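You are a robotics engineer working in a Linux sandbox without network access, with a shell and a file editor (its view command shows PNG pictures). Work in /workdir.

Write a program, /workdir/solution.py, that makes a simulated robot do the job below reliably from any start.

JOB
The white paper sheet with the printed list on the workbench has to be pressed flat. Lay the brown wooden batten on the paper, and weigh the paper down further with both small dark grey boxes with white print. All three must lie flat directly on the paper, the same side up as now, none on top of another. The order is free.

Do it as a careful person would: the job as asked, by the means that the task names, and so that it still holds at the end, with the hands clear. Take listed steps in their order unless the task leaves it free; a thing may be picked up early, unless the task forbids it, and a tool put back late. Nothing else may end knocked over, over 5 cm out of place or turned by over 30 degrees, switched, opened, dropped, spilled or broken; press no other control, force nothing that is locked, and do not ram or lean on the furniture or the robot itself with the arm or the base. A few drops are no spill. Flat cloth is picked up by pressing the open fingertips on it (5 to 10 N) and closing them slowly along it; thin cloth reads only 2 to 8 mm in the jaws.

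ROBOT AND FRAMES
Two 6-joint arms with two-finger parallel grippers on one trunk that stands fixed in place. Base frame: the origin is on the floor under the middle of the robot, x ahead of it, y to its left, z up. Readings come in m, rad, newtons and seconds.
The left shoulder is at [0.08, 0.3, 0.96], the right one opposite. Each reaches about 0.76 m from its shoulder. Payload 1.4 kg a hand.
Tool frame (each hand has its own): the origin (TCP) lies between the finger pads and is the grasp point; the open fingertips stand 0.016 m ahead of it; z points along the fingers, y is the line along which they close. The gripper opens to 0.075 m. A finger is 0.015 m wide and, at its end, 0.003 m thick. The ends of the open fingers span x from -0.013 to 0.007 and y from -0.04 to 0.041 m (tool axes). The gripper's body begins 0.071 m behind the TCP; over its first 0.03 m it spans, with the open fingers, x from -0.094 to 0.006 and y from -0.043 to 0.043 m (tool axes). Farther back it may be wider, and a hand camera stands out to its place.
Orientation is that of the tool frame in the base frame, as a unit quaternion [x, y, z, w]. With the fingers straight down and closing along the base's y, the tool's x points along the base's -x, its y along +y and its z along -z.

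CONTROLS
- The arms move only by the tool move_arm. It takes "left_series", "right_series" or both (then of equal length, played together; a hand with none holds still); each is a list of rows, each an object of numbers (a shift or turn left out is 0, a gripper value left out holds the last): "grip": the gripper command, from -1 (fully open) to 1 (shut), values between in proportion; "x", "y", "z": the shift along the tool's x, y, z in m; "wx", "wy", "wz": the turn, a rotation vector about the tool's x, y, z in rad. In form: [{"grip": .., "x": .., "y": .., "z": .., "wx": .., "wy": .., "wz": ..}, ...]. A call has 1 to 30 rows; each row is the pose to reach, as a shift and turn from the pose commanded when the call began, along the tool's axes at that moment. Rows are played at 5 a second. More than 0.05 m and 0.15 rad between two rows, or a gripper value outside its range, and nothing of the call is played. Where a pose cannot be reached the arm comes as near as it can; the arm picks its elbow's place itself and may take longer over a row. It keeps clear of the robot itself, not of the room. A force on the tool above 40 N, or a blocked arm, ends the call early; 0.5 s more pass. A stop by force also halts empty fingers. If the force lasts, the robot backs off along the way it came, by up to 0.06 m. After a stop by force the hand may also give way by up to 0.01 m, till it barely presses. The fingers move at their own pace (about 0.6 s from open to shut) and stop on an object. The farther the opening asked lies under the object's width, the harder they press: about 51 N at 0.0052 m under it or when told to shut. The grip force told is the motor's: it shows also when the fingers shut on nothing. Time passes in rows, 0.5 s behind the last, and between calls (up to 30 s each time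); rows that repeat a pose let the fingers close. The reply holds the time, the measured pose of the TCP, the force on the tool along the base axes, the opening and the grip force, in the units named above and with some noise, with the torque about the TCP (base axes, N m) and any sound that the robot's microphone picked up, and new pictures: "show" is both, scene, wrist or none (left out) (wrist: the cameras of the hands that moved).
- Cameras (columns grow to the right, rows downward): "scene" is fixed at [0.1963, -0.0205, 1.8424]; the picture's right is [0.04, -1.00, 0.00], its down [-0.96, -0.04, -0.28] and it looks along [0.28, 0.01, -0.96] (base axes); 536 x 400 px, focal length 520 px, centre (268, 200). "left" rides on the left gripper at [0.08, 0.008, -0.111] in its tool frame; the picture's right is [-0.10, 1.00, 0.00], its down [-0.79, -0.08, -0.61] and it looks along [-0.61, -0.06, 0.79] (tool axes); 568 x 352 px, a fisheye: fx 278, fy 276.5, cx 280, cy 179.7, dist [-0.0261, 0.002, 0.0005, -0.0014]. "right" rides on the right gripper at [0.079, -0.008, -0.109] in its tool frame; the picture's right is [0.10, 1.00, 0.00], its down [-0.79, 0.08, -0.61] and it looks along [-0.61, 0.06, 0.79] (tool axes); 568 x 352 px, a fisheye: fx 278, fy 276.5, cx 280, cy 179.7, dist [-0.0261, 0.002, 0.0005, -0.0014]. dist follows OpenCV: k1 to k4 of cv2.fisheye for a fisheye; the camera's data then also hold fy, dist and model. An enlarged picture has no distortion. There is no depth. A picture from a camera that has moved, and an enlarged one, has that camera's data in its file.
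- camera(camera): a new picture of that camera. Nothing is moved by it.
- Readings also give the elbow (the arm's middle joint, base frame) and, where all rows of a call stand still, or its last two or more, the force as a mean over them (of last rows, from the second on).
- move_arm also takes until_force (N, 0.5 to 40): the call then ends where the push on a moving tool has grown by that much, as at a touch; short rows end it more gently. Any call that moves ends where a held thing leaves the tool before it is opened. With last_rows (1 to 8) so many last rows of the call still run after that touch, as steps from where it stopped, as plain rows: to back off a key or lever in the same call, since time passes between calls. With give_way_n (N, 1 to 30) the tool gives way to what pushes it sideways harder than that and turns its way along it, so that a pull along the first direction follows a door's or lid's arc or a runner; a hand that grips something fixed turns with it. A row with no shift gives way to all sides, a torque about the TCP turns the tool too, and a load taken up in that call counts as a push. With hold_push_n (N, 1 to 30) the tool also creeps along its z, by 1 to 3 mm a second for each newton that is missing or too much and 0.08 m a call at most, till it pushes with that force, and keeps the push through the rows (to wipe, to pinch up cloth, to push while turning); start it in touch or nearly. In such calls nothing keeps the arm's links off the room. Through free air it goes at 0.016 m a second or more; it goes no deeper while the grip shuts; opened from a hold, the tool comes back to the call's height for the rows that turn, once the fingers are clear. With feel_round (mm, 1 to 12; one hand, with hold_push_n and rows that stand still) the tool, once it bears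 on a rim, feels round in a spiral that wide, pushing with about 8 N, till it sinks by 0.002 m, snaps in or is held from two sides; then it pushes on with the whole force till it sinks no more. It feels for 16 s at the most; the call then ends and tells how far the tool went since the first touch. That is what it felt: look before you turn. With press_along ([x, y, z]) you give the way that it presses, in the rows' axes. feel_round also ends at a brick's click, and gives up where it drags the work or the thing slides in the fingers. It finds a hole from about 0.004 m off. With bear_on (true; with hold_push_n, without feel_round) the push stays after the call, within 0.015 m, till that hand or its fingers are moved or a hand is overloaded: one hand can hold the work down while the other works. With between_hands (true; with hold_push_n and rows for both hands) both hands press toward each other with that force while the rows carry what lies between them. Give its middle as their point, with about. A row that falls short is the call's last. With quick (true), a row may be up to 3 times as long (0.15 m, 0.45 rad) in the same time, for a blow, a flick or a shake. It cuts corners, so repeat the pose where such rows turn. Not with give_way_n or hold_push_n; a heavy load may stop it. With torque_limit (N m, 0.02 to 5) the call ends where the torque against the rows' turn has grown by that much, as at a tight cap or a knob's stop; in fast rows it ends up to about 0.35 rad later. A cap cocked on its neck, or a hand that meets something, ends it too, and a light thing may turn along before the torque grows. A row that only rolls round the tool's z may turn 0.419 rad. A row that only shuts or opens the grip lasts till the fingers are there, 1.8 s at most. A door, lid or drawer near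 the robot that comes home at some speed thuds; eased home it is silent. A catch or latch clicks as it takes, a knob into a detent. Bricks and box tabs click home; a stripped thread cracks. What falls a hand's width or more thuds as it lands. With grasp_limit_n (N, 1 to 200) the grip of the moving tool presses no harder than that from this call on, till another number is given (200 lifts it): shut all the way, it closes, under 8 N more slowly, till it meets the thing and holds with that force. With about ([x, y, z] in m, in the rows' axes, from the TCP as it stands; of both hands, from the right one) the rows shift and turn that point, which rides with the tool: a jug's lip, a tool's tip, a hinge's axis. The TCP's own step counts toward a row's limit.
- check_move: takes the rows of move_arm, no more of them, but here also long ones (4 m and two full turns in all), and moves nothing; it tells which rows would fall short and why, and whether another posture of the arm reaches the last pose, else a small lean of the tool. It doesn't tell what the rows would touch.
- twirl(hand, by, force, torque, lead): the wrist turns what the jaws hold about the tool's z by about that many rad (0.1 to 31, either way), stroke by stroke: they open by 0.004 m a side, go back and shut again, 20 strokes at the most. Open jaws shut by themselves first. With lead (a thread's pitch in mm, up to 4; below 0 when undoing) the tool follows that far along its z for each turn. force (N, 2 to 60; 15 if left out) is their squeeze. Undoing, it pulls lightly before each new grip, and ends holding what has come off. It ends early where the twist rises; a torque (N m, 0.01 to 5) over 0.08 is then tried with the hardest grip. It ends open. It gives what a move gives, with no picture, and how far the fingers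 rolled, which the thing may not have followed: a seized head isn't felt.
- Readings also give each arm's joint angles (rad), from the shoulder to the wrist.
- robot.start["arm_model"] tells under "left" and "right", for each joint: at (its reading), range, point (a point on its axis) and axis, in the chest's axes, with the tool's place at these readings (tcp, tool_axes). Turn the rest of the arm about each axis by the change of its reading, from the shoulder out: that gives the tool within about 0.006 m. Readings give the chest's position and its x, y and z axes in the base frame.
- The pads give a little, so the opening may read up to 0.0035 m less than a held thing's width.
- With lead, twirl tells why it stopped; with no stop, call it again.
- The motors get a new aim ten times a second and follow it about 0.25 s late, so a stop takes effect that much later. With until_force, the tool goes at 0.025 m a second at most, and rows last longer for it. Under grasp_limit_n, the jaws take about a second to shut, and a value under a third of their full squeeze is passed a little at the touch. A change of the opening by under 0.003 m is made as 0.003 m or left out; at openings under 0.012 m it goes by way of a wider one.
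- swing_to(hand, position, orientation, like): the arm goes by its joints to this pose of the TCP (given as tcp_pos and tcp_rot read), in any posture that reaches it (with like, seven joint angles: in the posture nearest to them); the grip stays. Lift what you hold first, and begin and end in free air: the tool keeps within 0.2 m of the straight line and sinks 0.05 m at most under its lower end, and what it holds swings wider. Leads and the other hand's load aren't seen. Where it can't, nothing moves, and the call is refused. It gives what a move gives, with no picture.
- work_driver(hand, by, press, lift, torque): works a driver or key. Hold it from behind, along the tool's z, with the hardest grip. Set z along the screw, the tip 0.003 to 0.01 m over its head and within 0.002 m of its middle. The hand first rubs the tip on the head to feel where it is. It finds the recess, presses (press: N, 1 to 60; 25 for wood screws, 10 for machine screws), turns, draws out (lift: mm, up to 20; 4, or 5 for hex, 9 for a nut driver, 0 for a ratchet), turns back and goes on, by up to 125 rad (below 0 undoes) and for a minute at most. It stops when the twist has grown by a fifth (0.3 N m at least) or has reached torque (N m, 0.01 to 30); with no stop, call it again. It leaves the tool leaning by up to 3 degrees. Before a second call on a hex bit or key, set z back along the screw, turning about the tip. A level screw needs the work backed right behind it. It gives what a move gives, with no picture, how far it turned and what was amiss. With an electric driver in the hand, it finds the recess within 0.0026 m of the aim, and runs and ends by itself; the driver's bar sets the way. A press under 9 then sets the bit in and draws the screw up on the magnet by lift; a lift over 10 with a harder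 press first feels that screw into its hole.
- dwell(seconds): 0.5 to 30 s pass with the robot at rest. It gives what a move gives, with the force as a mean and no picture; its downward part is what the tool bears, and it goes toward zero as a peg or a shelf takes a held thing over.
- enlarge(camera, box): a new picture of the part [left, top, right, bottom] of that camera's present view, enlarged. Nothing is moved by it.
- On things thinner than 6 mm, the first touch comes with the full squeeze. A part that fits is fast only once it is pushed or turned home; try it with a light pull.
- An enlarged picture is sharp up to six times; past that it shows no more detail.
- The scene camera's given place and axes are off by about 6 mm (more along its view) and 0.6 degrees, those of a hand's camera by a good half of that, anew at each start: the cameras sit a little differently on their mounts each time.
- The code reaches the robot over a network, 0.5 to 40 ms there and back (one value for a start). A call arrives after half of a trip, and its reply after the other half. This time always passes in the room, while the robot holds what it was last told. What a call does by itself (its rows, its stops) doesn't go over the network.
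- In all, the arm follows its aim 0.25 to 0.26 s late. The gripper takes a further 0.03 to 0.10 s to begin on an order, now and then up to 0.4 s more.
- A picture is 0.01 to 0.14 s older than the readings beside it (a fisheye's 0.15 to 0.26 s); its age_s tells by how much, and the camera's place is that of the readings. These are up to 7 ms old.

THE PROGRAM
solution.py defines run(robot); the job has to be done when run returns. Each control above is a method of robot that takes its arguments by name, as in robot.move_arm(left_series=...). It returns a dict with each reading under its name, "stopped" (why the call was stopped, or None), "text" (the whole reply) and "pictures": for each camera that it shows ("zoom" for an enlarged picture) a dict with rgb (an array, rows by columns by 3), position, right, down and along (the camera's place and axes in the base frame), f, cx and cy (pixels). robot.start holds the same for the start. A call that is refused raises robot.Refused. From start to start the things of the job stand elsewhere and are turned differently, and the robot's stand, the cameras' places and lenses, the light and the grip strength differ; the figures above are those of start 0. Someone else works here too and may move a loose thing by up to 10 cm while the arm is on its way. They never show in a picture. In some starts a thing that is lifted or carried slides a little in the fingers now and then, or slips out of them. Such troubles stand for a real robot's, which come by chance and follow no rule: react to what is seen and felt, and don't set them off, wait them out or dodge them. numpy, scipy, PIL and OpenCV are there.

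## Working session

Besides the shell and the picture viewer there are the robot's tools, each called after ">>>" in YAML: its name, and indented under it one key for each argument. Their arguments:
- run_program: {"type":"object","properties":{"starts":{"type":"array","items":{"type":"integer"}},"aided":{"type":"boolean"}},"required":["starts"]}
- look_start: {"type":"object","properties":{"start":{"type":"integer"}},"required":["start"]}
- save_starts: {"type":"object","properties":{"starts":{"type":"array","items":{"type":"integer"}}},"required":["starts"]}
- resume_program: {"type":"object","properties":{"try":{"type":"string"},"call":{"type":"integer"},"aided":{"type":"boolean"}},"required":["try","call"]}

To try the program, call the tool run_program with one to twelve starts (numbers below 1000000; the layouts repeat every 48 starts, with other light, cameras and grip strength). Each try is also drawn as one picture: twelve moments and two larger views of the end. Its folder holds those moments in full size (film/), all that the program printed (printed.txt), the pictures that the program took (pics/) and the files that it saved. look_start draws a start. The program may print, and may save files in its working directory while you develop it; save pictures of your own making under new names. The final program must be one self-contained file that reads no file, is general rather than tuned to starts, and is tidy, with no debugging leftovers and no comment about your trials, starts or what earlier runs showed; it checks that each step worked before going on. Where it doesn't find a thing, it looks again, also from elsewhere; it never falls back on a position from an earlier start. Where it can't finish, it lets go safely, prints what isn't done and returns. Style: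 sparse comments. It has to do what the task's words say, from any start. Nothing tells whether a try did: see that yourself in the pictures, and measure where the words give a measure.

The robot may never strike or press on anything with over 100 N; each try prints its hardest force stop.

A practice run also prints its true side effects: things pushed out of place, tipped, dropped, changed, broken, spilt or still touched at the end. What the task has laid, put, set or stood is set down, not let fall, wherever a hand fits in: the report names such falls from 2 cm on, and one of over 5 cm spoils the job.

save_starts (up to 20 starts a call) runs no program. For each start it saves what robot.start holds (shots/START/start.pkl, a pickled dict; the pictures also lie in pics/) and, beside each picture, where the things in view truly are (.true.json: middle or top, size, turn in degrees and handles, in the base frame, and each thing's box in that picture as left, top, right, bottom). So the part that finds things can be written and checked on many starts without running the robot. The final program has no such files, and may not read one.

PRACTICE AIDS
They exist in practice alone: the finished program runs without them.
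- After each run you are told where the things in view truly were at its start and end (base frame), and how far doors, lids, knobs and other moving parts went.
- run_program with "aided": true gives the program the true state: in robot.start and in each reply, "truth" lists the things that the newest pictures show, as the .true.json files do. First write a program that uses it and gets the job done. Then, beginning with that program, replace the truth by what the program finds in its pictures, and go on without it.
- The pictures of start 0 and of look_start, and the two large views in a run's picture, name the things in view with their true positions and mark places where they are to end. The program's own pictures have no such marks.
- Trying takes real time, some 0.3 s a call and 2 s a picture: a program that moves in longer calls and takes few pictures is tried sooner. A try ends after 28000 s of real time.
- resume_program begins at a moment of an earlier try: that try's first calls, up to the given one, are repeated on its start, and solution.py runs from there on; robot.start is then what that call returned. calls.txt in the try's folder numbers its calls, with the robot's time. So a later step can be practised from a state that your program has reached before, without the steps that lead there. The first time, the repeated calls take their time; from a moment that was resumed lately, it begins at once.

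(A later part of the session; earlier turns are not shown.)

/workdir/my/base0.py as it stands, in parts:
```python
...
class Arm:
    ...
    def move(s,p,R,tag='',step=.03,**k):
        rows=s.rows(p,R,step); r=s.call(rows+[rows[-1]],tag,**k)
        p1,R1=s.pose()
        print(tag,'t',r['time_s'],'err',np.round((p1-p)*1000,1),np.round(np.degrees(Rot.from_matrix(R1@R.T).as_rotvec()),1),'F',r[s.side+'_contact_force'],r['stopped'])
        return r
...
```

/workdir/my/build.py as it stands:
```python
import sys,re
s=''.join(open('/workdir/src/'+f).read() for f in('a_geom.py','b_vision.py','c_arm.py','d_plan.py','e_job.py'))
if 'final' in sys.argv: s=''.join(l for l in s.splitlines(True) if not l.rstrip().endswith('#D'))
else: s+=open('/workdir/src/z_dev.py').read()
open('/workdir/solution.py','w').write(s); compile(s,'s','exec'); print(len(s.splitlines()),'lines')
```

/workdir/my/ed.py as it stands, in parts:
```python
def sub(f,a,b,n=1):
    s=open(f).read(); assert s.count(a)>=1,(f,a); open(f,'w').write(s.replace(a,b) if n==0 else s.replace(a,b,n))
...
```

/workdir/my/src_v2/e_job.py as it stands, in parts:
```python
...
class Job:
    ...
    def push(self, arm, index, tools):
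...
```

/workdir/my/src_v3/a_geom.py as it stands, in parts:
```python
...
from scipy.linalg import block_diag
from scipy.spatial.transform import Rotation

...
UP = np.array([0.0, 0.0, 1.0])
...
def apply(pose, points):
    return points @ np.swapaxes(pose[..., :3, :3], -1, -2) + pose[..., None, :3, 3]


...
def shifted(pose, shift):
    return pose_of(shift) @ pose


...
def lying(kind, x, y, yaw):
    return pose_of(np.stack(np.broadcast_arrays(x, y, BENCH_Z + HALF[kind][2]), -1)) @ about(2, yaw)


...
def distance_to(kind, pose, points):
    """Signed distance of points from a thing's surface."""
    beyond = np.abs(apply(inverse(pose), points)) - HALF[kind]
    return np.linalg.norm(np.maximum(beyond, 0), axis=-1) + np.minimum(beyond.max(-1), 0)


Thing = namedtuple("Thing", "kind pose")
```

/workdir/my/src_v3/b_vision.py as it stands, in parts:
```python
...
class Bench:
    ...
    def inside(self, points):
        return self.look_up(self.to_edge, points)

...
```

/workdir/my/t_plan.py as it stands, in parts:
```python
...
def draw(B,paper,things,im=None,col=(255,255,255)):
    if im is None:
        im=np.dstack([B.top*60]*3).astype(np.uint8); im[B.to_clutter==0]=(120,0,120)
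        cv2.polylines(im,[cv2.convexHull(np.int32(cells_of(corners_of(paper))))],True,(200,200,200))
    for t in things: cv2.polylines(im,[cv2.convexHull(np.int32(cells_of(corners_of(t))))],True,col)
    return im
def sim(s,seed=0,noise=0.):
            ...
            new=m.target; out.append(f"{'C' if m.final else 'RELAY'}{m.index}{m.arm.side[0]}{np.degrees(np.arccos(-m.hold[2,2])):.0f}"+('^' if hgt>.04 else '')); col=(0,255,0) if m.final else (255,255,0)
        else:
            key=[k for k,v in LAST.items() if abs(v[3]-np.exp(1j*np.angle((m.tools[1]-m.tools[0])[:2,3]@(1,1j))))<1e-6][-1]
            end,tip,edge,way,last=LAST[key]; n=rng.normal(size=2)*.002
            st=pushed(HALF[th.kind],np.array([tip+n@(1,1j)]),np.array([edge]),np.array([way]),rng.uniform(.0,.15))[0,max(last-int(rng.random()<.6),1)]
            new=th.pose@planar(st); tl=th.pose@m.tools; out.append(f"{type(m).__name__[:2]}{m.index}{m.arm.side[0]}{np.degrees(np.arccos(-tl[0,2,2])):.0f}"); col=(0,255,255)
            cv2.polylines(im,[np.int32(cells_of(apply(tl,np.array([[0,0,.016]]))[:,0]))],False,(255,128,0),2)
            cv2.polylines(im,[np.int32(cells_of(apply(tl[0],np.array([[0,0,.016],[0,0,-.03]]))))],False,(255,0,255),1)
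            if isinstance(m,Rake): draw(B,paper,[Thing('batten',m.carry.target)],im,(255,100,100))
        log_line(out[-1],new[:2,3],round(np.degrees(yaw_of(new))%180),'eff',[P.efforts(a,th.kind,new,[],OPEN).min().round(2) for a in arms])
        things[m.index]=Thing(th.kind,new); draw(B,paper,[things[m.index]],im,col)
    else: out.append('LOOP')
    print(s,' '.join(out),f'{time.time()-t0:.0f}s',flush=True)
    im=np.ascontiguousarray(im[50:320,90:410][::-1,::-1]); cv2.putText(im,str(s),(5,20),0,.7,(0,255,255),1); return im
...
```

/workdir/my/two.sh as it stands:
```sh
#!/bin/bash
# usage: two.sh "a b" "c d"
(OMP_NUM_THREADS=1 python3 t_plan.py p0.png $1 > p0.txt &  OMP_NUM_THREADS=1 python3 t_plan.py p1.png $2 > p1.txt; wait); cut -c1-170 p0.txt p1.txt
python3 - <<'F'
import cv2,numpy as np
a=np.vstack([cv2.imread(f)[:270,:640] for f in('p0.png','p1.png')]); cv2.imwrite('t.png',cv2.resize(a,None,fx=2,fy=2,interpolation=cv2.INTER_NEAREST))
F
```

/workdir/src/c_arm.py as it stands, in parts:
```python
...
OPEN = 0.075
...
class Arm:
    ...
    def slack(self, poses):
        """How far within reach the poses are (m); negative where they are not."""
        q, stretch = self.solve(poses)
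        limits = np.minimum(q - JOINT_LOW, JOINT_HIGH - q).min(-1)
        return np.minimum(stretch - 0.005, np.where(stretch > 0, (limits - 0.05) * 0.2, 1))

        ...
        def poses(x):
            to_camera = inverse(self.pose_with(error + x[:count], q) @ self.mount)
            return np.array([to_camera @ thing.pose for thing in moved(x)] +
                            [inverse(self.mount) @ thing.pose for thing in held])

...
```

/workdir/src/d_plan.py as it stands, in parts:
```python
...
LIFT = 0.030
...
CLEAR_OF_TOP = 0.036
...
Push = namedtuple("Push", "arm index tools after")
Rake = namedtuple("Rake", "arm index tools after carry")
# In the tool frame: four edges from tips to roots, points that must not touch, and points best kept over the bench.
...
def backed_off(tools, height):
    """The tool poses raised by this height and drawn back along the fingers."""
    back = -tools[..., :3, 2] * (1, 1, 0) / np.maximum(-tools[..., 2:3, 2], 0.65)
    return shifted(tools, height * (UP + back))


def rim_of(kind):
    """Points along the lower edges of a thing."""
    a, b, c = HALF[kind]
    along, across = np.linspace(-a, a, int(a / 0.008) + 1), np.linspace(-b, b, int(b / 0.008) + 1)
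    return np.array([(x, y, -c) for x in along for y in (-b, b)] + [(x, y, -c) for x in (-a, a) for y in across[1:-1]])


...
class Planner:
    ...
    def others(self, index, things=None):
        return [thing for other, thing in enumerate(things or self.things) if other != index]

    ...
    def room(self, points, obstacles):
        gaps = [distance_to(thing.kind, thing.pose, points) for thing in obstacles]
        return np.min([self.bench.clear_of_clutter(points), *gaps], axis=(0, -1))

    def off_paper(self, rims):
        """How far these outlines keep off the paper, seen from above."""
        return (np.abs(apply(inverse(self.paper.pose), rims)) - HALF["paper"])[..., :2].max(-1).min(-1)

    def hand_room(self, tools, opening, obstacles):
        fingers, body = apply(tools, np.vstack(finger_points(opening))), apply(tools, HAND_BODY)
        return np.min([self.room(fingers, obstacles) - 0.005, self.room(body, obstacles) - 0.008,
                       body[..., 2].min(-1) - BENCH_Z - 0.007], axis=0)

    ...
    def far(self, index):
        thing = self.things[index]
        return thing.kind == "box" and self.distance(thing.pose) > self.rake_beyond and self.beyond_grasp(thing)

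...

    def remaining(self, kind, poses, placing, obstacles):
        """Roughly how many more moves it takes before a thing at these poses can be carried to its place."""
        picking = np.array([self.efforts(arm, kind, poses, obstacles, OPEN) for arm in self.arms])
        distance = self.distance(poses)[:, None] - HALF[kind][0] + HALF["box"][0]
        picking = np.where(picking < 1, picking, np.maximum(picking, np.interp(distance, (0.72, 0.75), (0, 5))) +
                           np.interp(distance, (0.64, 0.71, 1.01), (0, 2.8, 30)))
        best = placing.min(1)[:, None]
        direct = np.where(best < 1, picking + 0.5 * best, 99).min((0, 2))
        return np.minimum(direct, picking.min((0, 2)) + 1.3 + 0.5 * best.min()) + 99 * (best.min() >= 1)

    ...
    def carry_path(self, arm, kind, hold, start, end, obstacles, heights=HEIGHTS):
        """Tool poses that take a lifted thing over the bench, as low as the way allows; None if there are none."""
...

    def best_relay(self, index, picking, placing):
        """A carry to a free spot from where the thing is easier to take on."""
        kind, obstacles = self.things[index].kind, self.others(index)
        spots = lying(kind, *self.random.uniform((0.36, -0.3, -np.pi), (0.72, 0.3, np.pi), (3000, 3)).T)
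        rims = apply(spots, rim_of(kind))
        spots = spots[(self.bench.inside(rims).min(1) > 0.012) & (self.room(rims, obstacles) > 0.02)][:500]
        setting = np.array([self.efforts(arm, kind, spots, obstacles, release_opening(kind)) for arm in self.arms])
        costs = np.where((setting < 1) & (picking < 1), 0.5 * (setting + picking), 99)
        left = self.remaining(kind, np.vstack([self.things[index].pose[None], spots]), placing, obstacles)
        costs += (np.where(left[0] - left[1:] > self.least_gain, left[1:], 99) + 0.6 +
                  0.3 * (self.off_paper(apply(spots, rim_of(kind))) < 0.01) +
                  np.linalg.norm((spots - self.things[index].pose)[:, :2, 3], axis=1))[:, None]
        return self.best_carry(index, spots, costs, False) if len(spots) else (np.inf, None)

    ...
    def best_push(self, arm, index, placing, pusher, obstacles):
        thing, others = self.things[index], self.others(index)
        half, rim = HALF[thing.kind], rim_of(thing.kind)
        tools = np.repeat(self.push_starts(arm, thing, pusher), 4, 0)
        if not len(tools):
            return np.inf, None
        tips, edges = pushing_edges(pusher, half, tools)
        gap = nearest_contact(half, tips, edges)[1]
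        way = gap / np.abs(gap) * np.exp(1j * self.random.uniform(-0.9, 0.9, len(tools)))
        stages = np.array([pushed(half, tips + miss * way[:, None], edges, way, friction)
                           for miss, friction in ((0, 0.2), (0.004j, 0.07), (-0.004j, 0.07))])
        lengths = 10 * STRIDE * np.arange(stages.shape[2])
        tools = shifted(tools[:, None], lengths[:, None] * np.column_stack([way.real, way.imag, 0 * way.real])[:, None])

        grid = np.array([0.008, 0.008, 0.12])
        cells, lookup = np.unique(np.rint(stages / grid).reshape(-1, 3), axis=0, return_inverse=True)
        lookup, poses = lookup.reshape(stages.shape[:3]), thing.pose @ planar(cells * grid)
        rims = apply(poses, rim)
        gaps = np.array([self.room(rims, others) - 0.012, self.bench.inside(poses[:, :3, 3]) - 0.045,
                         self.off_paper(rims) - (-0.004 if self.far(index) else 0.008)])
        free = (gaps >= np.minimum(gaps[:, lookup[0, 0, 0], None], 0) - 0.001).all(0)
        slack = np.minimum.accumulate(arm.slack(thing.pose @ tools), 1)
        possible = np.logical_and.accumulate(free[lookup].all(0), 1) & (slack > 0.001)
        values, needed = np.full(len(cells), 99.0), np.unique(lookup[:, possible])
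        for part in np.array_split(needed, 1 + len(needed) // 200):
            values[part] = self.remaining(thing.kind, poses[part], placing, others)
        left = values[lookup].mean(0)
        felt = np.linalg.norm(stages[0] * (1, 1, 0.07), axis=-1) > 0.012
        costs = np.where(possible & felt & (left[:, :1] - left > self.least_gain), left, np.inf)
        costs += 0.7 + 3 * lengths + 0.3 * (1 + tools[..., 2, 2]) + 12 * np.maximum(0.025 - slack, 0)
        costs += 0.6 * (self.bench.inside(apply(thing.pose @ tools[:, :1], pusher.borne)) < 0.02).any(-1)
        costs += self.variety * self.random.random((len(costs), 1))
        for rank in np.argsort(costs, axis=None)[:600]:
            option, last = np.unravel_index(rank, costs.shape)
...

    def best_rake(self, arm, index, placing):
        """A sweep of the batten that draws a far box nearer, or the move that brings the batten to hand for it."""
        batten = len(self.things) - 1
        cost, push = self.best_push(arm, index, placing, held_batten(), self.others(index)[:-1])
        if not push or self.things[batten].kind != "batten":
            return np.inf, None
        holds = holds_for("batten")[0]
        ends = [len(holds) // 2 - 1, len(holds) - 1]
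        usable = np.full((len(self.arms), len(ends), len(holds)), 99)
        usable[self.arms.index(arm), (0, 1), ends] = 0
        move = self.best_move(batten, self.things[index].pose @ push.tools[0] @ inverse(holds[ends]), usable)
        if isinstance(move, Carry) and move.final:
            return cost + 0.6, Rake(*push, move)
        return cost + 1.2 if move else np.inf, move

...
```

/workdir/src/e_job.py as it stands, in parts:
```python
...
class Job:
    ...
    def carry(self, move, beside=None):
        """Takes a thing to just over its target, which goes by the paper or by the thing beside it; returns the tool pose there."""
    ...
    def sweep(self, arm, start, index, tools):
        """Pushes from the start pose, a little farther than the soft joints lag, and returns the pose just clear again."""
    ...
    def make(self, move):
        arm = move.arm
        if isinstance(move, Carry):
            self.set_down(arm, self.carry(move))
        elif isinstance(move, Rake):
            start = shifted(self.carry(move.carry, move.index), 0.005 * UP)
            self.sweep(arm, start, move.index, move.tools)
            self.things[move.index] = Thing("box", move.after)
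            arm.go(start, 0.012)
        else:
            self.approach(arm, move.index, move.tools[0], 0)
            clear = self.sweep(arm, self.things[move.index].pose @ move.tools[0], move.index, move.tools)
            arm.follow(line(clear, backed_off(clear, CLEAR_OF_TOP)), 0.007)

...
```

```bash
cd /workdir && grep -v "truth\|mount" runs/013_start45/dbg.txt | cut -c1-210 | sed -n 8,60p; echo; tail -32 runs/014_start45/dbg.txt | cut -c1-210; tail -5 runs/014_start45/printed.txt; diff runs/013_start45/solution.py runs/014_start45/solution.py | head -50
```

```text
 survey v2 [('box', [781.0, 238.0], 97.0), ('box', [622.0, -140.0], 133.4), ('batten', [728.0, 35.0], 1.0), ('paper', [605.0, 220.0], 4.4)]
     mv 10 19.6 [-1.7   0.27 -1.6 ] dq [ 0.07 -0.05  0.38  0.12  0.17 -0.08] trim [-0.03  0.02 -0.14 -0.04 -0.06  0.03] F [-5.0, 0.9, -2.5] 0.075
   look v3 True err [ 5.79 -9.04  1.68] [-1.75 -0.72 -0.37] change [ 5.79 -9.04  1.68] [-1.75 -0.72 -0.37] [ 35.  38.  37. 167.] [ 36.  46.  38. 168.]
     mv 12 25.8 [0.35 0.16 2.63] dq [-0.16 -0.32 -0.3   0.13 -0.26 -0.29] trim [ 0.05  0.18  0.01 -0.11  0.07  0.17] F [3.4, -0.6, 1.9] 0.075
     mv 13 31.4 [ 0.43 -1.74 -1.6 ] dq [-0.15  0.15  0.07  0.18  0.19  0.22] trim [ 0.06 -0.06 -0.03 -0.07 -0.07 -0.08] F [-6.0, -6.0, -3.3] 0.075
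   look v4 True err [ 10.63 -11.46   1.56] [-5.8  -2.7   0.82] change [ 10.63 -11.46   1.56] [-5.8  -2.7   0.82] [11. 68.  7. 84.] [12. 68.  7. 84.]
     mv 15 39.0 [1.6  1.31 2.5 ] dq [ 0.48 -0.53 -0.06 -0.36  0.12 -0.12] trim [-0.18  0.21  0.    0.11 -0.13 -0.02] F [2.4, 0.6, 0.9] 0.075
     mv 17 47.3 [-0.23  0.69 -3.42] dq [-0.01  0.28 -0.07  0.37  0.19  0.  ] trim [ 0.06  0.04  0.04 -0.29 -0.03  0.17] F [-1.8, 1.3, 3.0] 0.075
   look v5 True err [ 4.33 -6.71  3.29] [-0.4  -0.76 -1.29] change [-1.45  2.48 -0.08] [ 0.75 -0.28  0.  ] [ 71.   0.  70. 151.] [ 78.   0.  70. 151.]
     mv 19 52.0 [-0.88 -1.02 -1.94] dq [ 0.03 -0.    0.71 -1.   -0.27  0.3 ] trim [ 0.04  0.04 -0.31  0.21  0.11  0.02] F [-5.5, 1.0, -0.3] 0.075
   look v6 True err [ 3.6  -7.14  3.62] [-0.19 -0.51 -1.47] change [-0.68 -0.51  0.18] [ 0.18  0.26 -0.17] [99.  0. 37. 57.] [109.   0.  37.  57.]
     mv 21 55.1 [-0.54 -0.61  0.23] dq [ 0.13 -0.08  0.14 -0.1   0.29  0.13] trim [-0.02  0.08 -0.38  0.25 -0.03 -0.04] F [-6.3, 1.5, 0.9] 0.075
     mv 23 61.5 [-0.32 -0.65  0.26] dq [ 0.08 -0.08  0.1  -0.07  0.11  0.2 ] trim [-0.02  0.08 -0.38  0.25 -0.03 -0.04] F [-7.0, 0.1, 2.1] 0.0
time_s: 64.6
left_tcp_pos: [0.7681, 0.2547, 0.9268]
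left_tcp_rot: [0.656, 0.513, 0.413, 0.368]
left_contact_force: [1.7, -0.1, 0.5]
left_ft_torque: [0.04, -0.12, 0.07]
left_grip_width: 0.0
left_grip_force: 32.7
left_joint angles: [0.141, 1.04, 0.0, 1.098, -0.169, 1.642, -1.721]
left_elbow: [0.3052, 0.2651, 1.0927]
right_tcp_pos: [0.3029, -0.3185, 1.0016]
right_tcp_rot: [0.011, 0.983, 0.047, 0.177]
right_contact_force: [0.2, -0.9, 0.2]
right_ft_torque: [0.01, 0.0, -0.02]
right_grip_width: 0.075
right_grip_force: 0.0
right_joint angles: [-0.152, -0.255, 0.0, 1.962, 1.094, 1.429, -0.106]
right_elbow: [0.014, -0.2931, 1.2148]
left joints allow a turn about the tool's z of: [0.349, -3.84]
chest position: [-0.0, -0.0001, 0.96]
chest axes: [[1.0, 0.0, 0.0], [0.0, 1.0, 0.0], [0.0, 0.0, 1.0]]
stops so far: 1
stopped in row 10 (left hand): the arm was blocked (hand on something outside); the commanded pose is now the measured one
     mv 26 67.6 [-1.16  0.49 -8.52] dq [-0.12  0.35 -0.77  2.7  -0.36  0.43] trim [ 0.06 -0.17  0.38 -1.35  0.18 -0.22] F [4.9, -1.3, -1.4] 0.0
     mv 28 76.5 [4.76 2.15 6.94] dq [-0.23  1.47 -2.75  1.53  0.02 -0.51] trim [ 0.18 -0.91  1.72 -1.72  0.17  0.04] F [2.9, -0.6, 1.5] 0.075
   fit box 0.6 0.53
   fit box 0.45 0.69
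   fit batten 0.93 0.96
   fit paper 0.05 0.98
 survey v7 [('box', [781.0, 238.0], 96.9), ('box', [622.0, -140.0], 133.4), ('batten', [728.0, 35.0], 1.0), ('paper', [605.0, 220.0], 4.4)]
     mv 33 87.3 [-0.48  0.16 -2.79] dq [ 0.02  0.16 -0.1   0.49  0.08  0.37] trim [-0.01 -0.08  0.05 -0.24 -0.04 -0.18] F [-0.9, 1.2, 2.0] 0.075
   look v8 True err [ 4.44 -7.21  3.36] [-0.28 -0.82 -1.04] change [ 0.8   0.03 -0.14] [-0.07 -0.33  0.42] [ 74.   0.  71. 150.] [ 79.   0.  71. 151.]
     mv 35 92.0 [-0.69 -0.33  0.23] dq [ 0.02 -0.17  0.23 -0.03 -0.08  0.03] trim [-0.02  0.01 -0.07 -0.23  0.   -0.2 ] F [-6.0, 0.6, 0.6] 0.075
   look v9 True err [ 3.98 -7.32  3.58] [-0.22 -0.57 -1.21] change [-0.4  -0.29  0.15] [ 0.05  0.26 -0.16] [98.  0. 36. 56.] [109.   0.  36.  56.]
     mv 37 94.9 [-1.41  0.9  -0.42] dq [-0.   -0.24  0.65 -0.45  0.25 -0.19] trim [-0.02  0.13 -0.39  0.   -0.12 -0.1 ] F [-11.5, 2.0, 1.9] 0.075
     mv 39 101.2 [ 0.47 -0.39  1.3 ] dq [ 0.03  0.03 -0.42  0.46  0.04 -0.1 ] trim [-0.02  0.13 -0.39  0.   -0.12 -0.1 ] F [-6.4, 0.1, 1.2] 0.0
time_s: 105.7
left_tcp_pos: [0.7666, 0.255, 0.9241]
left_tcp_rot: [0.65, 0.514, 0.415, 0.376]
left_contact_force: [-8.9, 1.4, -0.1]
left_ft_torque: [0.01, -0.14, -0.01]

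   look v7 True err [  1.06 -12.7   -4.29] [-4.11  1.43 -3.41] change [-0.11 -2.01 -0.96] [ 0.6  -0.49  0.23] [ 0.  0. 21.  0.] [ 0.  0. 21.  0.]
       truth [('ten', [0.719, 0.045, 0.895], -179.0, 0), ('ist', [0.598, 0.23, 0.881], None, None), ('box', [0.613, -0.129, 0.897], 133.0, 0), ('box', [0.774, 0.247, 0.897], -83.0, 0)]
     mv 63 151.5 [-0.26 -0.16 -2.36] dq [ 0.    0.1   0.27 -0.25  0.05 -0.06] trim [ 0.08 -0.06  0.02 -0.19 -0.08  0.09] F [-7.8, -0.1, -0.9] 0.0
     mv 64 152.5 [1.29 0.14 0.7 ] dq [-0.02  0.31 -0.68  0.33 -0.11  0.16] trim [ 0.08 -0.06  0.02 -0.19 -0.08  0.09] F [-0.1, -0.7, 0.5] 0.0
     mv 65 153.6 [1.66 0.33 4.43] dq [ 0.09 -0.01 -0.65  0.21  0.23 -0.04] trim [ 0.08 -0.06  0.02 -0.19 -0.08  0.09] F [7.4, -0.9, -0.3] 0.0
     mv 66 155.2 [1.54 0.24 2.86] dq [-0.09  0.12 -0.65  0.24 -0.5  -0.19] trim [ 0.08 -0.06  0.02 -0.19 -0.08  0.09] F [0.0, 0.3, 2.5] 0.0
     mv 67 156.5 [0.48 1.92 1.4 ] dq [ 0.15 -0.08 -0.02 -0.11 -0.01  0.15] trim [ 0.08 -0.06  0.02 -0.19 -0.08  0.09] F [0.1, -0.2, 2.0] 0.0
     mv 68 157.8 [ 0.25 -0.19  0.66] dq [ 0.03  0.09 -0.42  0.45  0.11 -0.21] trim [ 0.08 -0.06  0.02 -0.19 -0.08  0.09] F [-3.2, -0.5, 1.6] 0.0
     mv 69 159.0 [ 0.32 -0.18 -0.51] dq [-0.07  0.02  0.23 -0.45 -0.21  0.05] trim [ 0.08 -0.06  0.02 -0.19 -0.08  0.09] F [-9.5, 0.3, 0.1] 0.0
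     mv 70 160.1 [0.82 1.6  2.41] dq [ 0.13 -0.06 -0.29  0.14  0.03  0.24] trim [ 0.08 -0.06  0.02 -0.19 -0.08  0.09] F [-0.3, -0.5, 2.5] 0.0
     mv 71 161.5 [ 0.96 -0.79  7.61] dq [-0.08 -0.36 -0.97  1.13  0.    0.18] trim [ 0.08 -0.06  0.02 -0.19 -0.08  0.09] F [3.7, -0.1, 5.0] 0.0
     mv 72 163.2 [ 0.94  1.6  12.3 ] dq [ 0.12 -0.85 -0.95  1.34 -0.03  0.15] trim [ 0.08 -0.06  0.02 -0.19 -0.08  0.09] F [1.6, 0.1, 6.5] 0.0
     mv 73 165.1 [ 0.76 -0.69 17.52] dq [-0.03 -1.28 -1.41  2.23  0.14  0.15] trim [ 0.08 -0.06  0.02 -0.19 -0.08  0.09] F [0.4, -0.2, 7.2] 0.0
     mv 74 167.5 [ 1.1   0.51 22.34] dq [-0.08 -1.66 -1.72  2.76 -0.47  0.1 ] trim [ 0.08 -0.06  0.02 -0.19 -0.08  0.09] F [2.5, -0.6, 10.7] 0.0
     mv 77 170.1 [ 0.04  1.48 -3.78] dq [ 0.12  0.1   0.59 -0.57 -0.06 -0.14] trim [ 0.04 -0.1  -0.19  0.01 -0.06  0.14] F [0.1, -0.1, -2.3] 0.0
     mv 78 176.4 [1.8 0.8 3.7] dq [ 0.14 -0.32 -0.5  -0.   -0.16  0.01] trim [-0.03  0.07  0.06  0.01  0.02  0.14] F [2.3, 0.7, 1.6] 0.0747
     mv 79 182.7 [ 2.32 -1.61 -7.28] dq [-0.18  0.95 -0.25 -0.41 -0.1   0.23] trim [ 0.01 -0.12  0.11  0.1   0.04  0.09] F [10.2, -1.6, 2.9] 0.0747
     mv 80 184.8 [-1.7  -0.71 -2.44] dq [-0.05  0.1   0.07  0.39  0.07 -0.1 ] trim [ 0.02 -0.15  0.09 -0.02  0.02  0.12] F [6.0, -1.6, 0.2] 0.0747
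   look v8 True err [  5.07 -11.08  -2.66] [-5.03  2.14 -1.7 ] change [5.48 1.6  0.47] [-0.07  0.68  0.26] [ 0. 17. 31.  0.] [ 0. 27. 31.  0.]
       truth [('ten', [0.719, 0.045, 0.895], -179.0, 0), ('ist', [0.598, 0.23, 0.881], None, None), ('box', [0.613, -0.129, 0.897], 133.0, 0), ('box', [0.774, 0.247, 0.897], -83.0, 0)]
     mv 83 191.3 [ 0.16  0.37 -1.9 ] dq [-0.04  0.48 -0.64  0.51 -0.27  0.05] trim [ 0.04 -0.32  0.31 -0.2   0.12  0.1 ] F [9.7, 0.2, -0.3] 0.0
     mv 84 192.5 [ 0.3  -0.54  0.06] dq [-0.02  0.38 -0.85  0.72  0.1   0.04] trim [ 0.04 -0.32  0.31 -0.2   0.12  0.1 ] F [7.9, -0.5, 0.9] 0.0
     mv 85 193.6 [0.44 0.16 2.31] dq [-0.02  0.2  -0.94  0.84 -0.11  0.14] trim [ 0.04 -0.32  0.31 -0.2   0.12  0.1 ] F [6.0, -0.2, -0.3] 0.0
     mv 86 194.9 [-1.05 -0.96 -0.1 ] dq [-0.   -0.32  0.61 -0.29  0.33 -0.02] trim [ 0.04 -0.32  0.31 -0.2   0.12  0.1 ] F [-2.7, 0.4, -1.6] 0.0
     mv 87 196.1 [-0.86 -0.77  0.28] dq [-0.02 -0.12  0.07  0.2   0.22  0.01] trim [ 0.04 -0.32  0.31 -0.2   0.12  0.1 ] F [-6.3, 0.0, 0.4] 0.0
     mv 88 197.2 [-0.06 -0.56  1.88] dq [ 0.    0.07 -0.64  0.72  0.18 -0.09] trim [ 0.04 -0.32  0.31 -0.2   0.12  0.1 ] F [-2.5, 0.7, 1.7] 0.0
     mv 89 198.6 [ 0.9  -0.86  6.6 ] dq [-0.06 -0.57 -0.12  0.06  0.08  0.07] trim [ 0.04 -0.32  0.31 -0.2   0.12  0.1 ] F [4.4, -0.7, 4.7] 0.0
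     mv 90 200.1 [ 1.65  0.93 11.09] dq [ 0.12 -0.81 -0.56  0.48  0.12 -0.  ] trim [ 0.04 -0.32  0.31 -0.2   0.12  0.1 ] F [3.0, -0.3, 6.6] 0.0
     mv 91 202.0 [ 1.74 -1.25 15.58] dq [-0.08 -1.3  -0.49  0.56  0.08 -0.16] trim [ 0.04 -0.32  0.31 -0.2   0.12  0.1 ] F [-7.4, 1.1, 3.3] 0.0
     mv 92 204.2 [ 2.51  1.33 20.43] dq [ 0.14 -1.74 -0.55  0.62  0.13  0.31] trim [ 0.04 -0.32  0.31 -0.2   0.12  0.1 ] F [-8.2, -0.2, 4.1] 0.0
     mv 95 207.0 [ 0.69 -0.46  1.04] dq [-0.02 -0.06  0.02 -0.22  0.11  0.08] trim [ 0.04 -0.31  0.31 -0.16  0.1   0.08] F [6.0, 0.0, 1.4] 0.0
     mv 96 213.3 [-0.18  0.23  2.44] dq [-0.06 -0.45 -0.17  0.13 -0.19 -0.17] trim [ 0.07 -0.09  0.39 -0.22  0.19  0.17] F [2.1, -0.4, 0.8] 0.075
80 90 55:47/79/2 50:42/79/2 45:42/79/2 40:43/80/3 35:43/81/3 30:43/82/3 25:44/83/5 20:44/84/5 15:45/85/5 10:45/85/6 5:46/86/6 body -0.008
80 -90 55:61/81/1 50:50/80/1 45:42/80/2 40:39/80/2 35:36/80/2 30:28/80/2 25:28/81/2 20:29/81/2 15:31/82/4 10:31/83/4 5:32/84/4 body -0.018
62 0 55:56/62/0 50:55/62/-0 45:48/62/2 40:41/62/2 35:36/62/2 30:30/62/0 25:27/62/2 20:28/62/5 15:27/62/6 10:28/62/7 5:27/63/11 body -0.003
45 0 25:25/45/1 20:22/45/-0 15:15/45/-2 10:10/45/0 5:7/45/2 -0:7/46/5 -5:6/46/7 -10:6/46/3 -15:6/47/4 body 0.02
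1296,1307c1296,1301
<     def tr(xy):
<         t = [x for x in robot.camera(camera="scene")["truth"] if x["name"].endswith("box")]
<         t = min(t, key=lambda x: np.linalg.norm(np.array(x["centre"][:2]) - xy))
<         return np.array([*np.array(t["centre"]) * 1000, t["yaw"], t.get("tilt") or 0])
<     for P, mu, rolled in ((7, .8, 0), (14, .8, 0), (22, .8, 0), (8, .8, 1), (15, .8, 1), (22, .8, 1)):
<         index = int(np.argmax([t.pose[0, 3] for t in job.things[:2]])); thing = job.things[index]
<         arm = min(job.arms, key=lambda a: np.linalg.norm(a.base - thing.pose[:3, 3]))
<         d = (thing.pose[:3, 3] - arm.base) * (1, 1, 0); d /= np.linalg.norm(d)
<         axes = hand_axes(np.arctan2(d[1], d[0]), np.radians(66 if rolled else 52), np.radians(100 * rolled * arm.sign))
<         tips = apply(axes, np.vstack(finger_points(0)[:, :4])); tip = tips[tips[:, 2].argmin()]
<         tool = shifted(axes, thing.pose[:3, 3] + 0.017 * UP - tip)
<         if arm.slack(tool) < 0: print("unreachable", P, rolled); continue
---
>     arm = job.arms[1]
>     index = int(np.argmin([t.pose[1, 3] for t in job.things[:2]]))
>     for tilt, roll, r, z0, z1 in ((80, 90, .72, .06, .005), (80, -90, .72, .06, .005), (62, 0, .66, .06, .005), (45, 0, .62, .03, -.015)):
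>         axes = hand_axes(-.03, np.radians(tilt), np.radians(roll))
>         tip = apply(axes, np.array([[0, 0, .016]]))[0]
>         def at(z): return shifted(axes, np.array([.08 + r, -.32, BENCH_Z + z]) - tip)
1309,1318c1303,1312
<             job.approach(arm, index, inverse(thing.pose) @ tool, 0.023)
<             tool = job.things[index].pose @ inverse(thing.pose) @ tool
<             arm.follow(backed_off(tool, .015), .008); arm.set_grip(0); arm.go(tool, .006, touching=True)
<             F0 = np.array(arm.reply[arm.side + "_contact_force"]); t0 = tr(thing.pose[:2, 3])
<             arm.follow(shifted(tool, -.002 * UP), push=-P * UP, touching=True)
<             F1 = np.array(arm.reply[arm.side + "_contact_force"]); p1 = arm.pose()
<             arm.follow(line(shifted(tool, -.002 * UP), shifted(tool, -.002 * UP - .012 * d)), .001, push=P * (-mu * d - UP), touching=True)
<             F2 = np.array(arm.reply[arm.side + "_contact_force"]); p2 = arm.pose(); t1 = tr(thing.pose[:2, 3])
<             print(f"P {P} rolled {rolled} F1", F1 - F0, "F2", F2, "z", round((p1 - tool)[2, 3] * 1000, 1), "hand", (p2 - p1)[:3, 3] * 1000, "box", t1 - t0)
<             arm.follow(arm.pose(), push=np.zeros(3), touching=True)
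---
>             arm.follow(at(.1), .03); arm.follow(at(z0), .01); job.look(arm, None); arm.set_grip(0); arm.settle(at(z0))
>             out = []
>             for z in np.arange(z0 - .005, z1 - .001, -.005):
>                 arm.follow(at(z), .003, touching=True)
>                 p = arm.pose(); t = apply(p, np.array([[0, 0, .016]]))[0]
>                 out.append(f"{z*1000:.0f}:{(t[2]-BENCH_Z)*1000:.0f}/{np.degrees(np.arccos(-p[2,2])):.0f}/{arm.reply['right_contact_force'][2]:.0f}")
>             print(tilt, roll, *out, "body", (apply(p, HAND_BODY)[:, 2].min() - BENCH_Z).round(3))
>             v = View(robot.camera(camera="scene")["pictures"]["scene"])
>             c = v.project(apply(p, np.array([[0, 0, -.08]])))[0]
>             robot.enlarge(camera="scene", box=[int(max(c[0] - 90, 0)), int(max(c[1] - 70, 0)), int(min(c[0] + 90, 536)), int(min(c[1] + 70, 400))])
1320,1321c1314,1316
<             print("retry", e)
<         job.withdraw(arm); job.survey()
---
>             print("retry", e, *out)
>         arm.follow(at(.1), .01)
>         arm.park()
```

```bash
cd /workdir && cp -r src my/src_v4 && cd my && cat ed.py && grep -n -A14 "def true_bench" lib.py && cat > /tmp/e.py <<'F'
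from ed import *
sub(P,'''    def remaining(self, kind, poses, placing, obstacles):''','''    def lanes(self):
        """The spots from which a box can be drawn toward an arm, past the paper and well on the bench."""
        spots = lying("box", *np.mgrid[0.55:0.9:0.005, -0.5:0.5:0.005].reshape(2, -1), 0)[:, None, :3, 3]
        lanes = np.array([spots + (arm.base - spots) * np.linspace(0, 0.15, 5)[:, None] for arm in self.arms])
        clear = (self.off_paper(lanes) > 0.05) & (self.bench.inside(lanes).min(-1) > 0.06)
        return KDTree(spots[clear.any(0), 0])

    def remaining(self, kind, poses, placing, obstacles, lanes=None):''')
sub(P,'''        picking = np.where(picking < 1, picking, np.maximum(picking, np.interp(distance, (0.72, 0.75), (0, 5))) +
                           np.interp(distance, (0.64, 0.71, 1.01), (0, 2.8, 30)))
''','''        drawing = np.interp(distance, (0.64, 0.71, 1.01), (0, 2.8, 30))
        if lanes:
            drawing += 22 * np.minimum(lanes.query(poses[:, :3, 3])[0], 0.3)[:, None]
        picking = np.where(picking < 1, picking, np.maximum(picking, np.interp(distance, (0.72, 0.75), (0, 5))) + drawing)
''')
sub(P,'''self.off_paper(rims) - (-0.004 if self.far(index) else 0.008)])''','''self.off_paper(rims) - 0.008])''')
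sub(P,'''        values, needed = np.full(len(cells), 99.0), np.unique(lookup[:, possible])
''','''        values, needed = np.full(len(cells), 99.0), np.unique(lookup[:, possible])
        lanes = self.lanes() if self.far(index) else None
''')
sub(P,'''self.remaining(thing.kind, poses[part], placing, others)''','''self.remaining(thing.kind, poses[part], placing, others, lanes)''')
sub(G,'''from scipy.spatial.transform''','''from scipy.spatial import KDTree
from scipy.spatial.transform''')
F
PYTHONPATH=. python3 /tmp/e.py && cd .. && python3 my/build.py && cd my && time N=0.008 ./two.sh "45 145 245 345 445" "545 645 745 845 945"
```

```text
def sub(f,a,b,n=1):
    s=open(f).read(); assert s.count(a)>=1,(f,a); open(f,'w').write(s.replace(a,b) if n==0 else s.replace(a,b,n))
def cut(f,a,b,new):
    s=open(f).read(); i=s.index(a); j=s.index(b,i) if b else len(s); open(f,'w').write(s[:i]+new+s[j:])
G,V,A,P,J,Z=('/workdir/src/'+f for f in('a_geom.py','b_vision.py','c_arm.py','d_plan.py','e_job.py','z_dev.py'))
16:def true_bench(s,T):
17-    js=json.load(open(f'/workdir/shots/{s}/pics/000_scene.true.json'))['things']
18-    B=Bench(View(Fake(s).start['pictures']['scene'])); B.map_clutter(T)
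19-    m=np.zeros(MAP_SHAPE,np.uint8)
20-    for t in js:
21-        if t['name']=='battery charger':
22-            P=pose_of(t['centre'])@about(2,np.radians(t['yaw'])); fill_hull(m,cells_of(apply(P,(np.array(t['size'])/2+.002)*np.array(list(itertools.product((-1,1),repeat=3))))))
23-    B.to_clutter=cv2.distanceTransform(1-m,cv2.DIST_L2,5)*CELL
24-    return B
1450 lines
45 Ra1l55 Pu1l68 Pu1l68 Ra1l55 C1l55 C2l50 C0l55^ 28s
45 Ra1l55 Pu1l57 Pu1l57 Pu1l68 Ra1l55 Pu1l57 Ra1l55 Ra1l55 Ra1l55 Ra1l55 Ra1l55 C1l55 C2l50 C0l55^ LOOP 76s
45 Ra1l55 Pu1l68 Pu1l68 Ra1l55 Ra1l55 Pu1l68 Ra1l55 Ra1l55 Ra1l55 Ra1l55 Pu1l68 C1l55 C2l50 C0l55^ LOOP 55s
45 Ra1l55 Pu1l57 Pu1l68 Ra1l55 C2l50 C1l55 C0l55^ 30s
45 Ra1l55 Pu1l68 Ra1l55 Pu1l68 Ra1l55 Ra1l55 Pu1l68 C1l55 C2l50 C0l55^ 29s
45 Pu1l57 Ra1l55 Pu1l68 Ra1l55 C1l55 C2l50 C0l55^ 30s
45 Ra1l55 Pu1l57 Pu1l57 Ra1l55 Pu1l68 Pu1l57 C1l55 C2l50 C0l55^ 42s
45 Ra1l55 Pu1l57 Pu1l68 Ra1l55 Ra1l55 C1l55 C2l50 C0l55^ 27s
45 Pu1l68 Ra1l55 Ra1l55 Ra1l55 Pu1l68 Ra1l55 C1l55 C2l55 C0l55^ 36s
45 Pu1l68 Ra1l55 Ra1l55 Pu1l57 Pu1l57 C1l55 C2l55 C0l55^ 35s
real	3m39.744s
user	6m18.627s
sys	0m9.514s
```

```bash
cd /workdir && grep -n "lanes" src/d_plan.py | head -12 && sed -n 1,15p my/lib.py && sed -n 25,60p my/lib.py
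```

```text
206:    def lanes(self):
209:        lanes = np.array([spots + (arm.base - spots) * np.linspace(0, 0.15, 5)[:, None] for arm in self.arms])
210:        clear = (self.off_paper(lanes) > 0.05) & (self.bench.inside(lanes).min(-1) > 0.06)
213:    def remaining(self, kind, poses, placing, obstacles, lanes=None):
218:        if lanes:
219:            drawing += 22 * np.minimum(lanes.query(poses[:, :3, 3])[0], 0.3)[:, None]
344:        lanes = self.lanes() if self.far(index) else None
346:            values[part] = self.remaining(thing.kind, poses[part], placing, others, lanes)
import pickle,json,sys,time,os,re
def log_line(*a):
    if VERB: print(*a)
def log_move(*a): pass
def log_fit(*a): pass
LAST={}
def log_push(end,tip,edge,way,last,cost): LAST[len(LAST)]=(end,tip,edge,way,last)
VERB=False
exec(''.join(open('/workdir/src/'+f).read() for f in('a_geom.py','b_vision.py','c_arm.py','d_plan.py')))
import vis0
np.set_printoptions(suppress=True,linewidth=200,precision=2)
def truth_list(tr): return [Thing(k,pose_of(c,R)) for k,c,R in vis0.truth_things(tr)]
def truth(s): return truth_list(json.load(open(f'/workdir/shots/{s}/pics/000_scene.true.json'))['things'])
class Fake:
    def __init__(s,n): s.start=pickle.load(open(f'/workdir/shots/{n}/start.pkl','rb'))
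```

View /workdir/my/t.png

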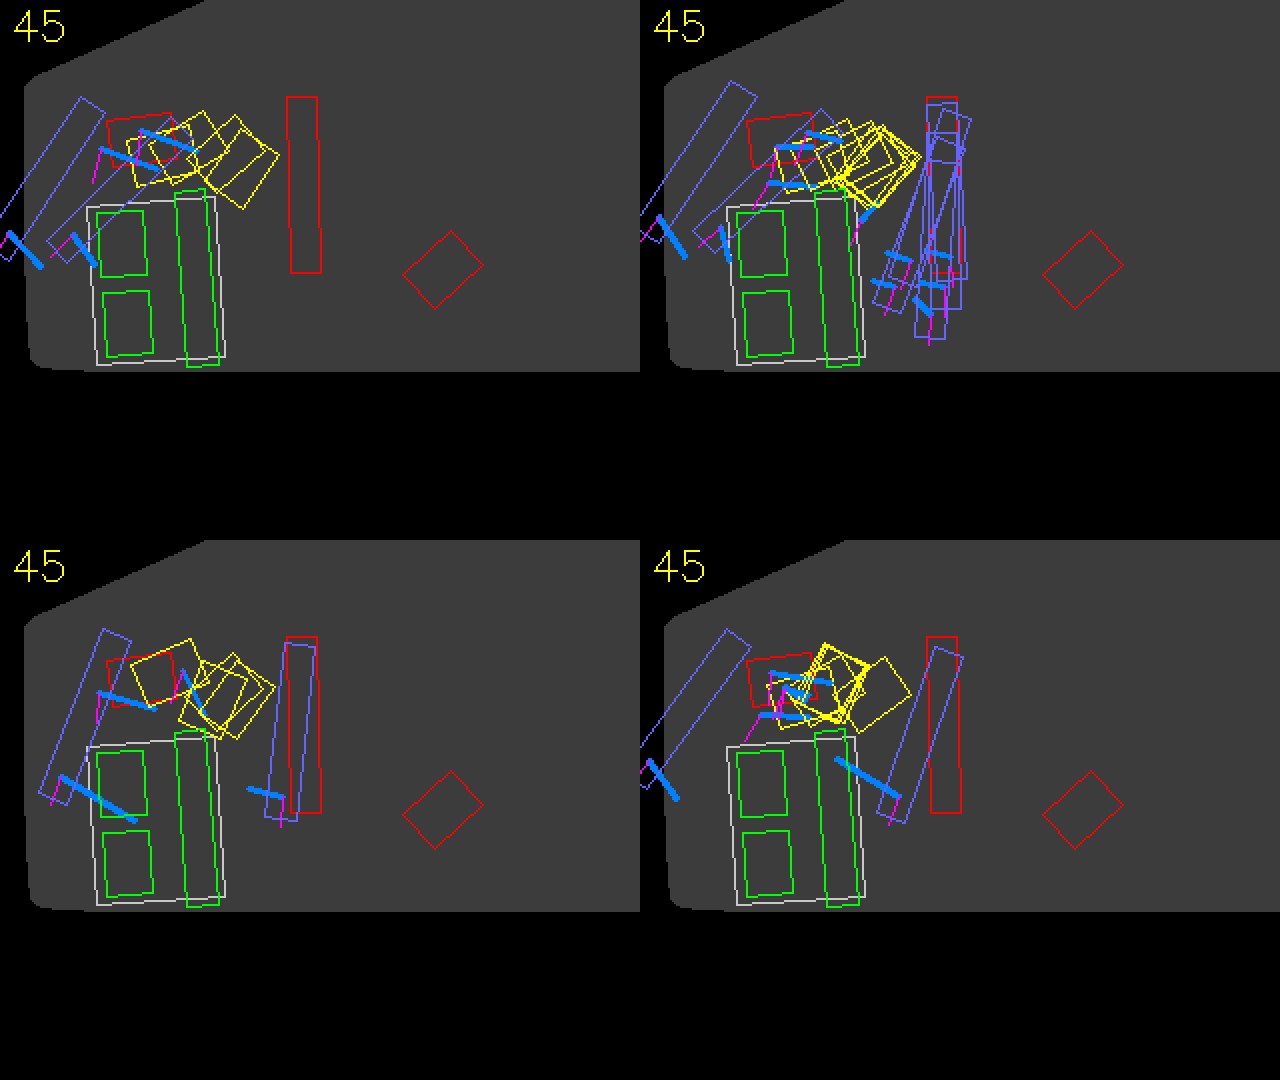

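```bash
cd /workdir/my && cat > /tmp/e.py <<'F'
from ed import *
sub(P,'"arm index tools after carry")','"arm index tools after carry rest")')
sub(P,'''    def best_relay(self, index, picking, placing):
        """A carry to a free spot from where the thing is easier to take on."""
        kind, obstacles = self.things[index].kind, self.others(index)
        spots = lying(kind, *self.random.uniform((0.36, -0.3, -np.pi), (0.72, 0.3, np.pi), (3000, 3)).T)
        rims = apply(spots, rim_of(kind))
        spots = spots[(self.bench.inside(rims).min(1) > 0.012) & (self.room(rims, obstacles) > 0.02)][:500]
''','''    def free_spots(self, kind, obstacles, count):
        spots = lying(kind, *self.random.uniform((0.36, -0.3, -np.pi), (0.74, 0.3, np.pi), (6 * count, 3)).T)
        rims = apply(spots, rim_of(kind))
        return spots[(self.bench.inside(rims).min(1) > 0.012) & (self.room(rims, obstacles) > 0.02)][:count]

    def best_relay(self, index, picking, placing):
        """A carry to a free spot from where the thing is easier to take on."""
        kind, obstacles = self.things[index].kind, self.others(index)
        spots = self.free_spots(kind, obstacles, 500)
''')
sub(P,'''        thing, others = self.things[index], self.others(index)
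        half, rim''','''        thing = self.things[index]
        half, rim''')
sub(P,'self.room(rims, others) - 0.012','self.room(rims, obstacles) - 0.012')
sub(P,'placing, others, lanes)','placing, obstacles, lanes)')
sub(P,'''    def best_rake(self''','''    def resting_place(self, push, carry):
        """Where to lay the batten after a sweep: at hand for the next one, and out of the box's way."""
        obstacles = [*self.others(carry.index), Thing("box", push.after)]
        spots = self.free_spots("batten", obstacles, 6000)
        tools, rims = spots @ carry.hold, apply(spots, rim_of("batten"))
        lane = push.after[:3, 3] - np.outer((0, 0.06, 0.12), (1, 0, 0))
        costs = 8 * np.maximum(0.2 - distance_to("batten", spots, lane).min(1), 0) + 0.5 * (self.off_paper(rims) < 0.01)
        costs += np.linalg.norm((spots - carry.target)[:, :2, 3], axis=1) + 15 * np.maximum(0.04 - push.arm.slack(tools), 0)
        possible = np.flatnonzero(push.arm.slack(shifted(tools, UP * LIFT)) > 0.008)
        obstacles[push.index] = obstacles.pop()
        for spot in spots[possible[np.argsort(costs[possible])]][:40]:
            stops = np.array([spot @ carry.hold, backed_off(spot @ carry.hold, CLEAR_OF_TOP)])
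            if (self.hand_room(stops, OPEN, obstacles).min() > 0.005 and
                    self.carry_path(push.arm, "batten", carry.hold, carry.target, spot, obstacles, [LIFT]) is not None):
                return spot
        return None

    def best_rake(self''')
sub(P,'''            return cost + 0.6, Rake(*push, move)
''','''            rest = self.resting_place(push, move)
            return (np.inf, None) if rest is None else (cost + 0.6, Rake(*push, move, rest))
''')
sub(J,'''            self.sweep(arm, start, move.index, move.tools)
''','''            self.things[move.carry.index] = Thing("batten", move.rest)
            self.sweep(arm, start, move.index, move.tools)
''')
sub('/workdir/my/t_plan.py','''im,(255,100,100))
''','''im,(255,100,100)); things[-1]=Thing('batten',m.rest); draw(B,paper,things[-1:],im,(0,128,255))
''')
sub('/workdir/my/t_plan.py','"K",14','"K",16')
F
PYTHONPATH=. python3 /tmp/e.py && cd .. && python3 my/build.py && cd my && time N=0.008 ./two.sh "45 145 245 345 445" "545 645 745 845 945"
```

```text
1472 lines
45 Pu1l68 Pu1l68 Ra1l55 C2l50 C1l55 C0l55 36s
45 Pu1l57 Pu1l68 Ra1l55 C2l45 C1l55 C0l55 34s
45 Pu1l68 Pu1l68 Ra1l55 Ra1l55 C2l45 C1l55 C0l55 38s
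45 Pu1l57 Pu1l68 C1l55 C2l50 C0l55^ 30s
45 Pu1l68 Ra1r55 Pu1l68 Pu1l68 Pu1l57 Pu1l57 Ra1r55 C0l55 C1l55 RELAY2r55 C2l39 76s
45 Pu1l57 Pu1l68 Ra1l55 C2l45 C1l55 C0l55 35s
45 Pu1l68 Ra1l55 C2l45 C1l55 C0l55 23s
45 Pu1l68 Pu1l68 Ra1l55 Ra1l55 C2l45 C1l55 C0l55 39s
45 Pu1l68 Pu1l57 Pu1l68 Ra1l55 Ra1l55 C2l50 C1l55 C0l55 51s
45 Pu1l68 Pu1l68 Pu2l48 Pu2r48 Ra1l55 Pu1l68 Pu1l57 C2l45 C1l55 C0l55 69s
real	3m38.542s
user	7m0.504s
sys	0m7.657s
```

View /workdir/my/t.png

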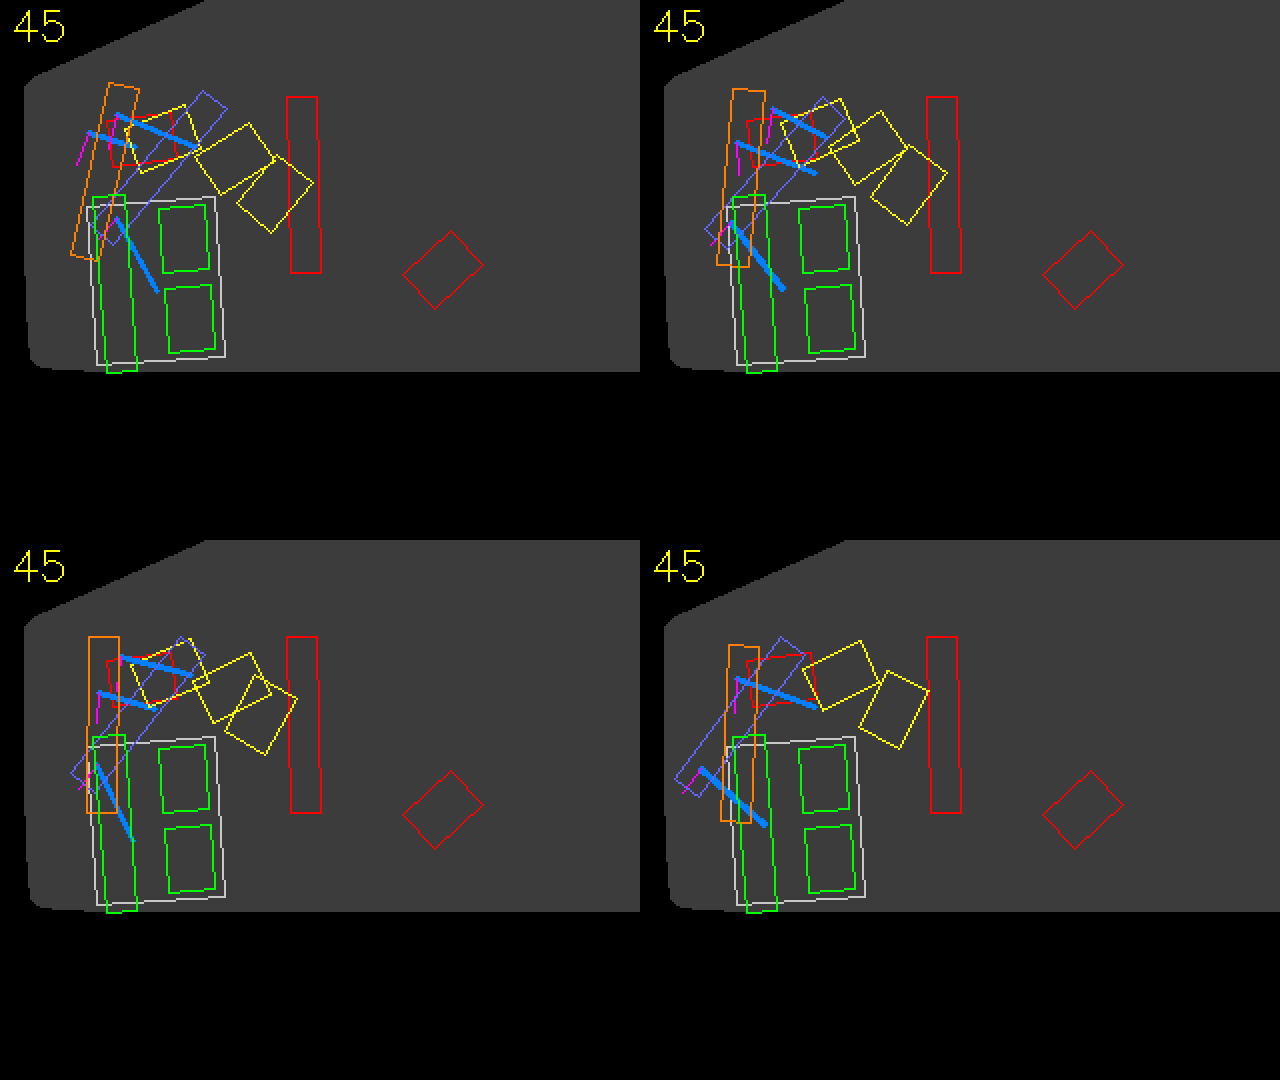

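```bash
cd /workdir/my && cat > /tmp/e.py <<'F'
from ed import *
sub(P,'''        obstacles = [*self.others(carry.index), Thing("box", push.after)]
        spots = self.free_spots("batten", obstacles, 6000)
''','''        obstacles = [*self.others(push.index)[:-1], Thing("box", push.after)]
        spots = self.free_spots("batten", [*obstacles, self.things[push.index]], 6000)
''')
sub(P,'''        obstacles[push.index] = obstacles.pop()
''','')
F
PYTHONPATH=. python3 /tmp/e.py && cd .. && python3 my/build.py && cd my && time N=0.008 ./two.sh "12 36 39 112 136 139 212 236 239" "312 336 339 412 436 439 512 536 539"
```

```text
1471 lines
Still running in the background as job /tmp/bash_jobs.1000/6019fb2f1885 (pid 7667).
```

```bash
cd /workdir/my && python3 - <<'F'
import cv2,numpy as np
a=np.vstack([cv2.imread(f)[:270,:960] for f in('p0.png','p1.png')]); cv2.imwrite('t.png',cv2.resize(a,None,fx=1.3,fy=1.3))
F
```

```text
(no output)
```

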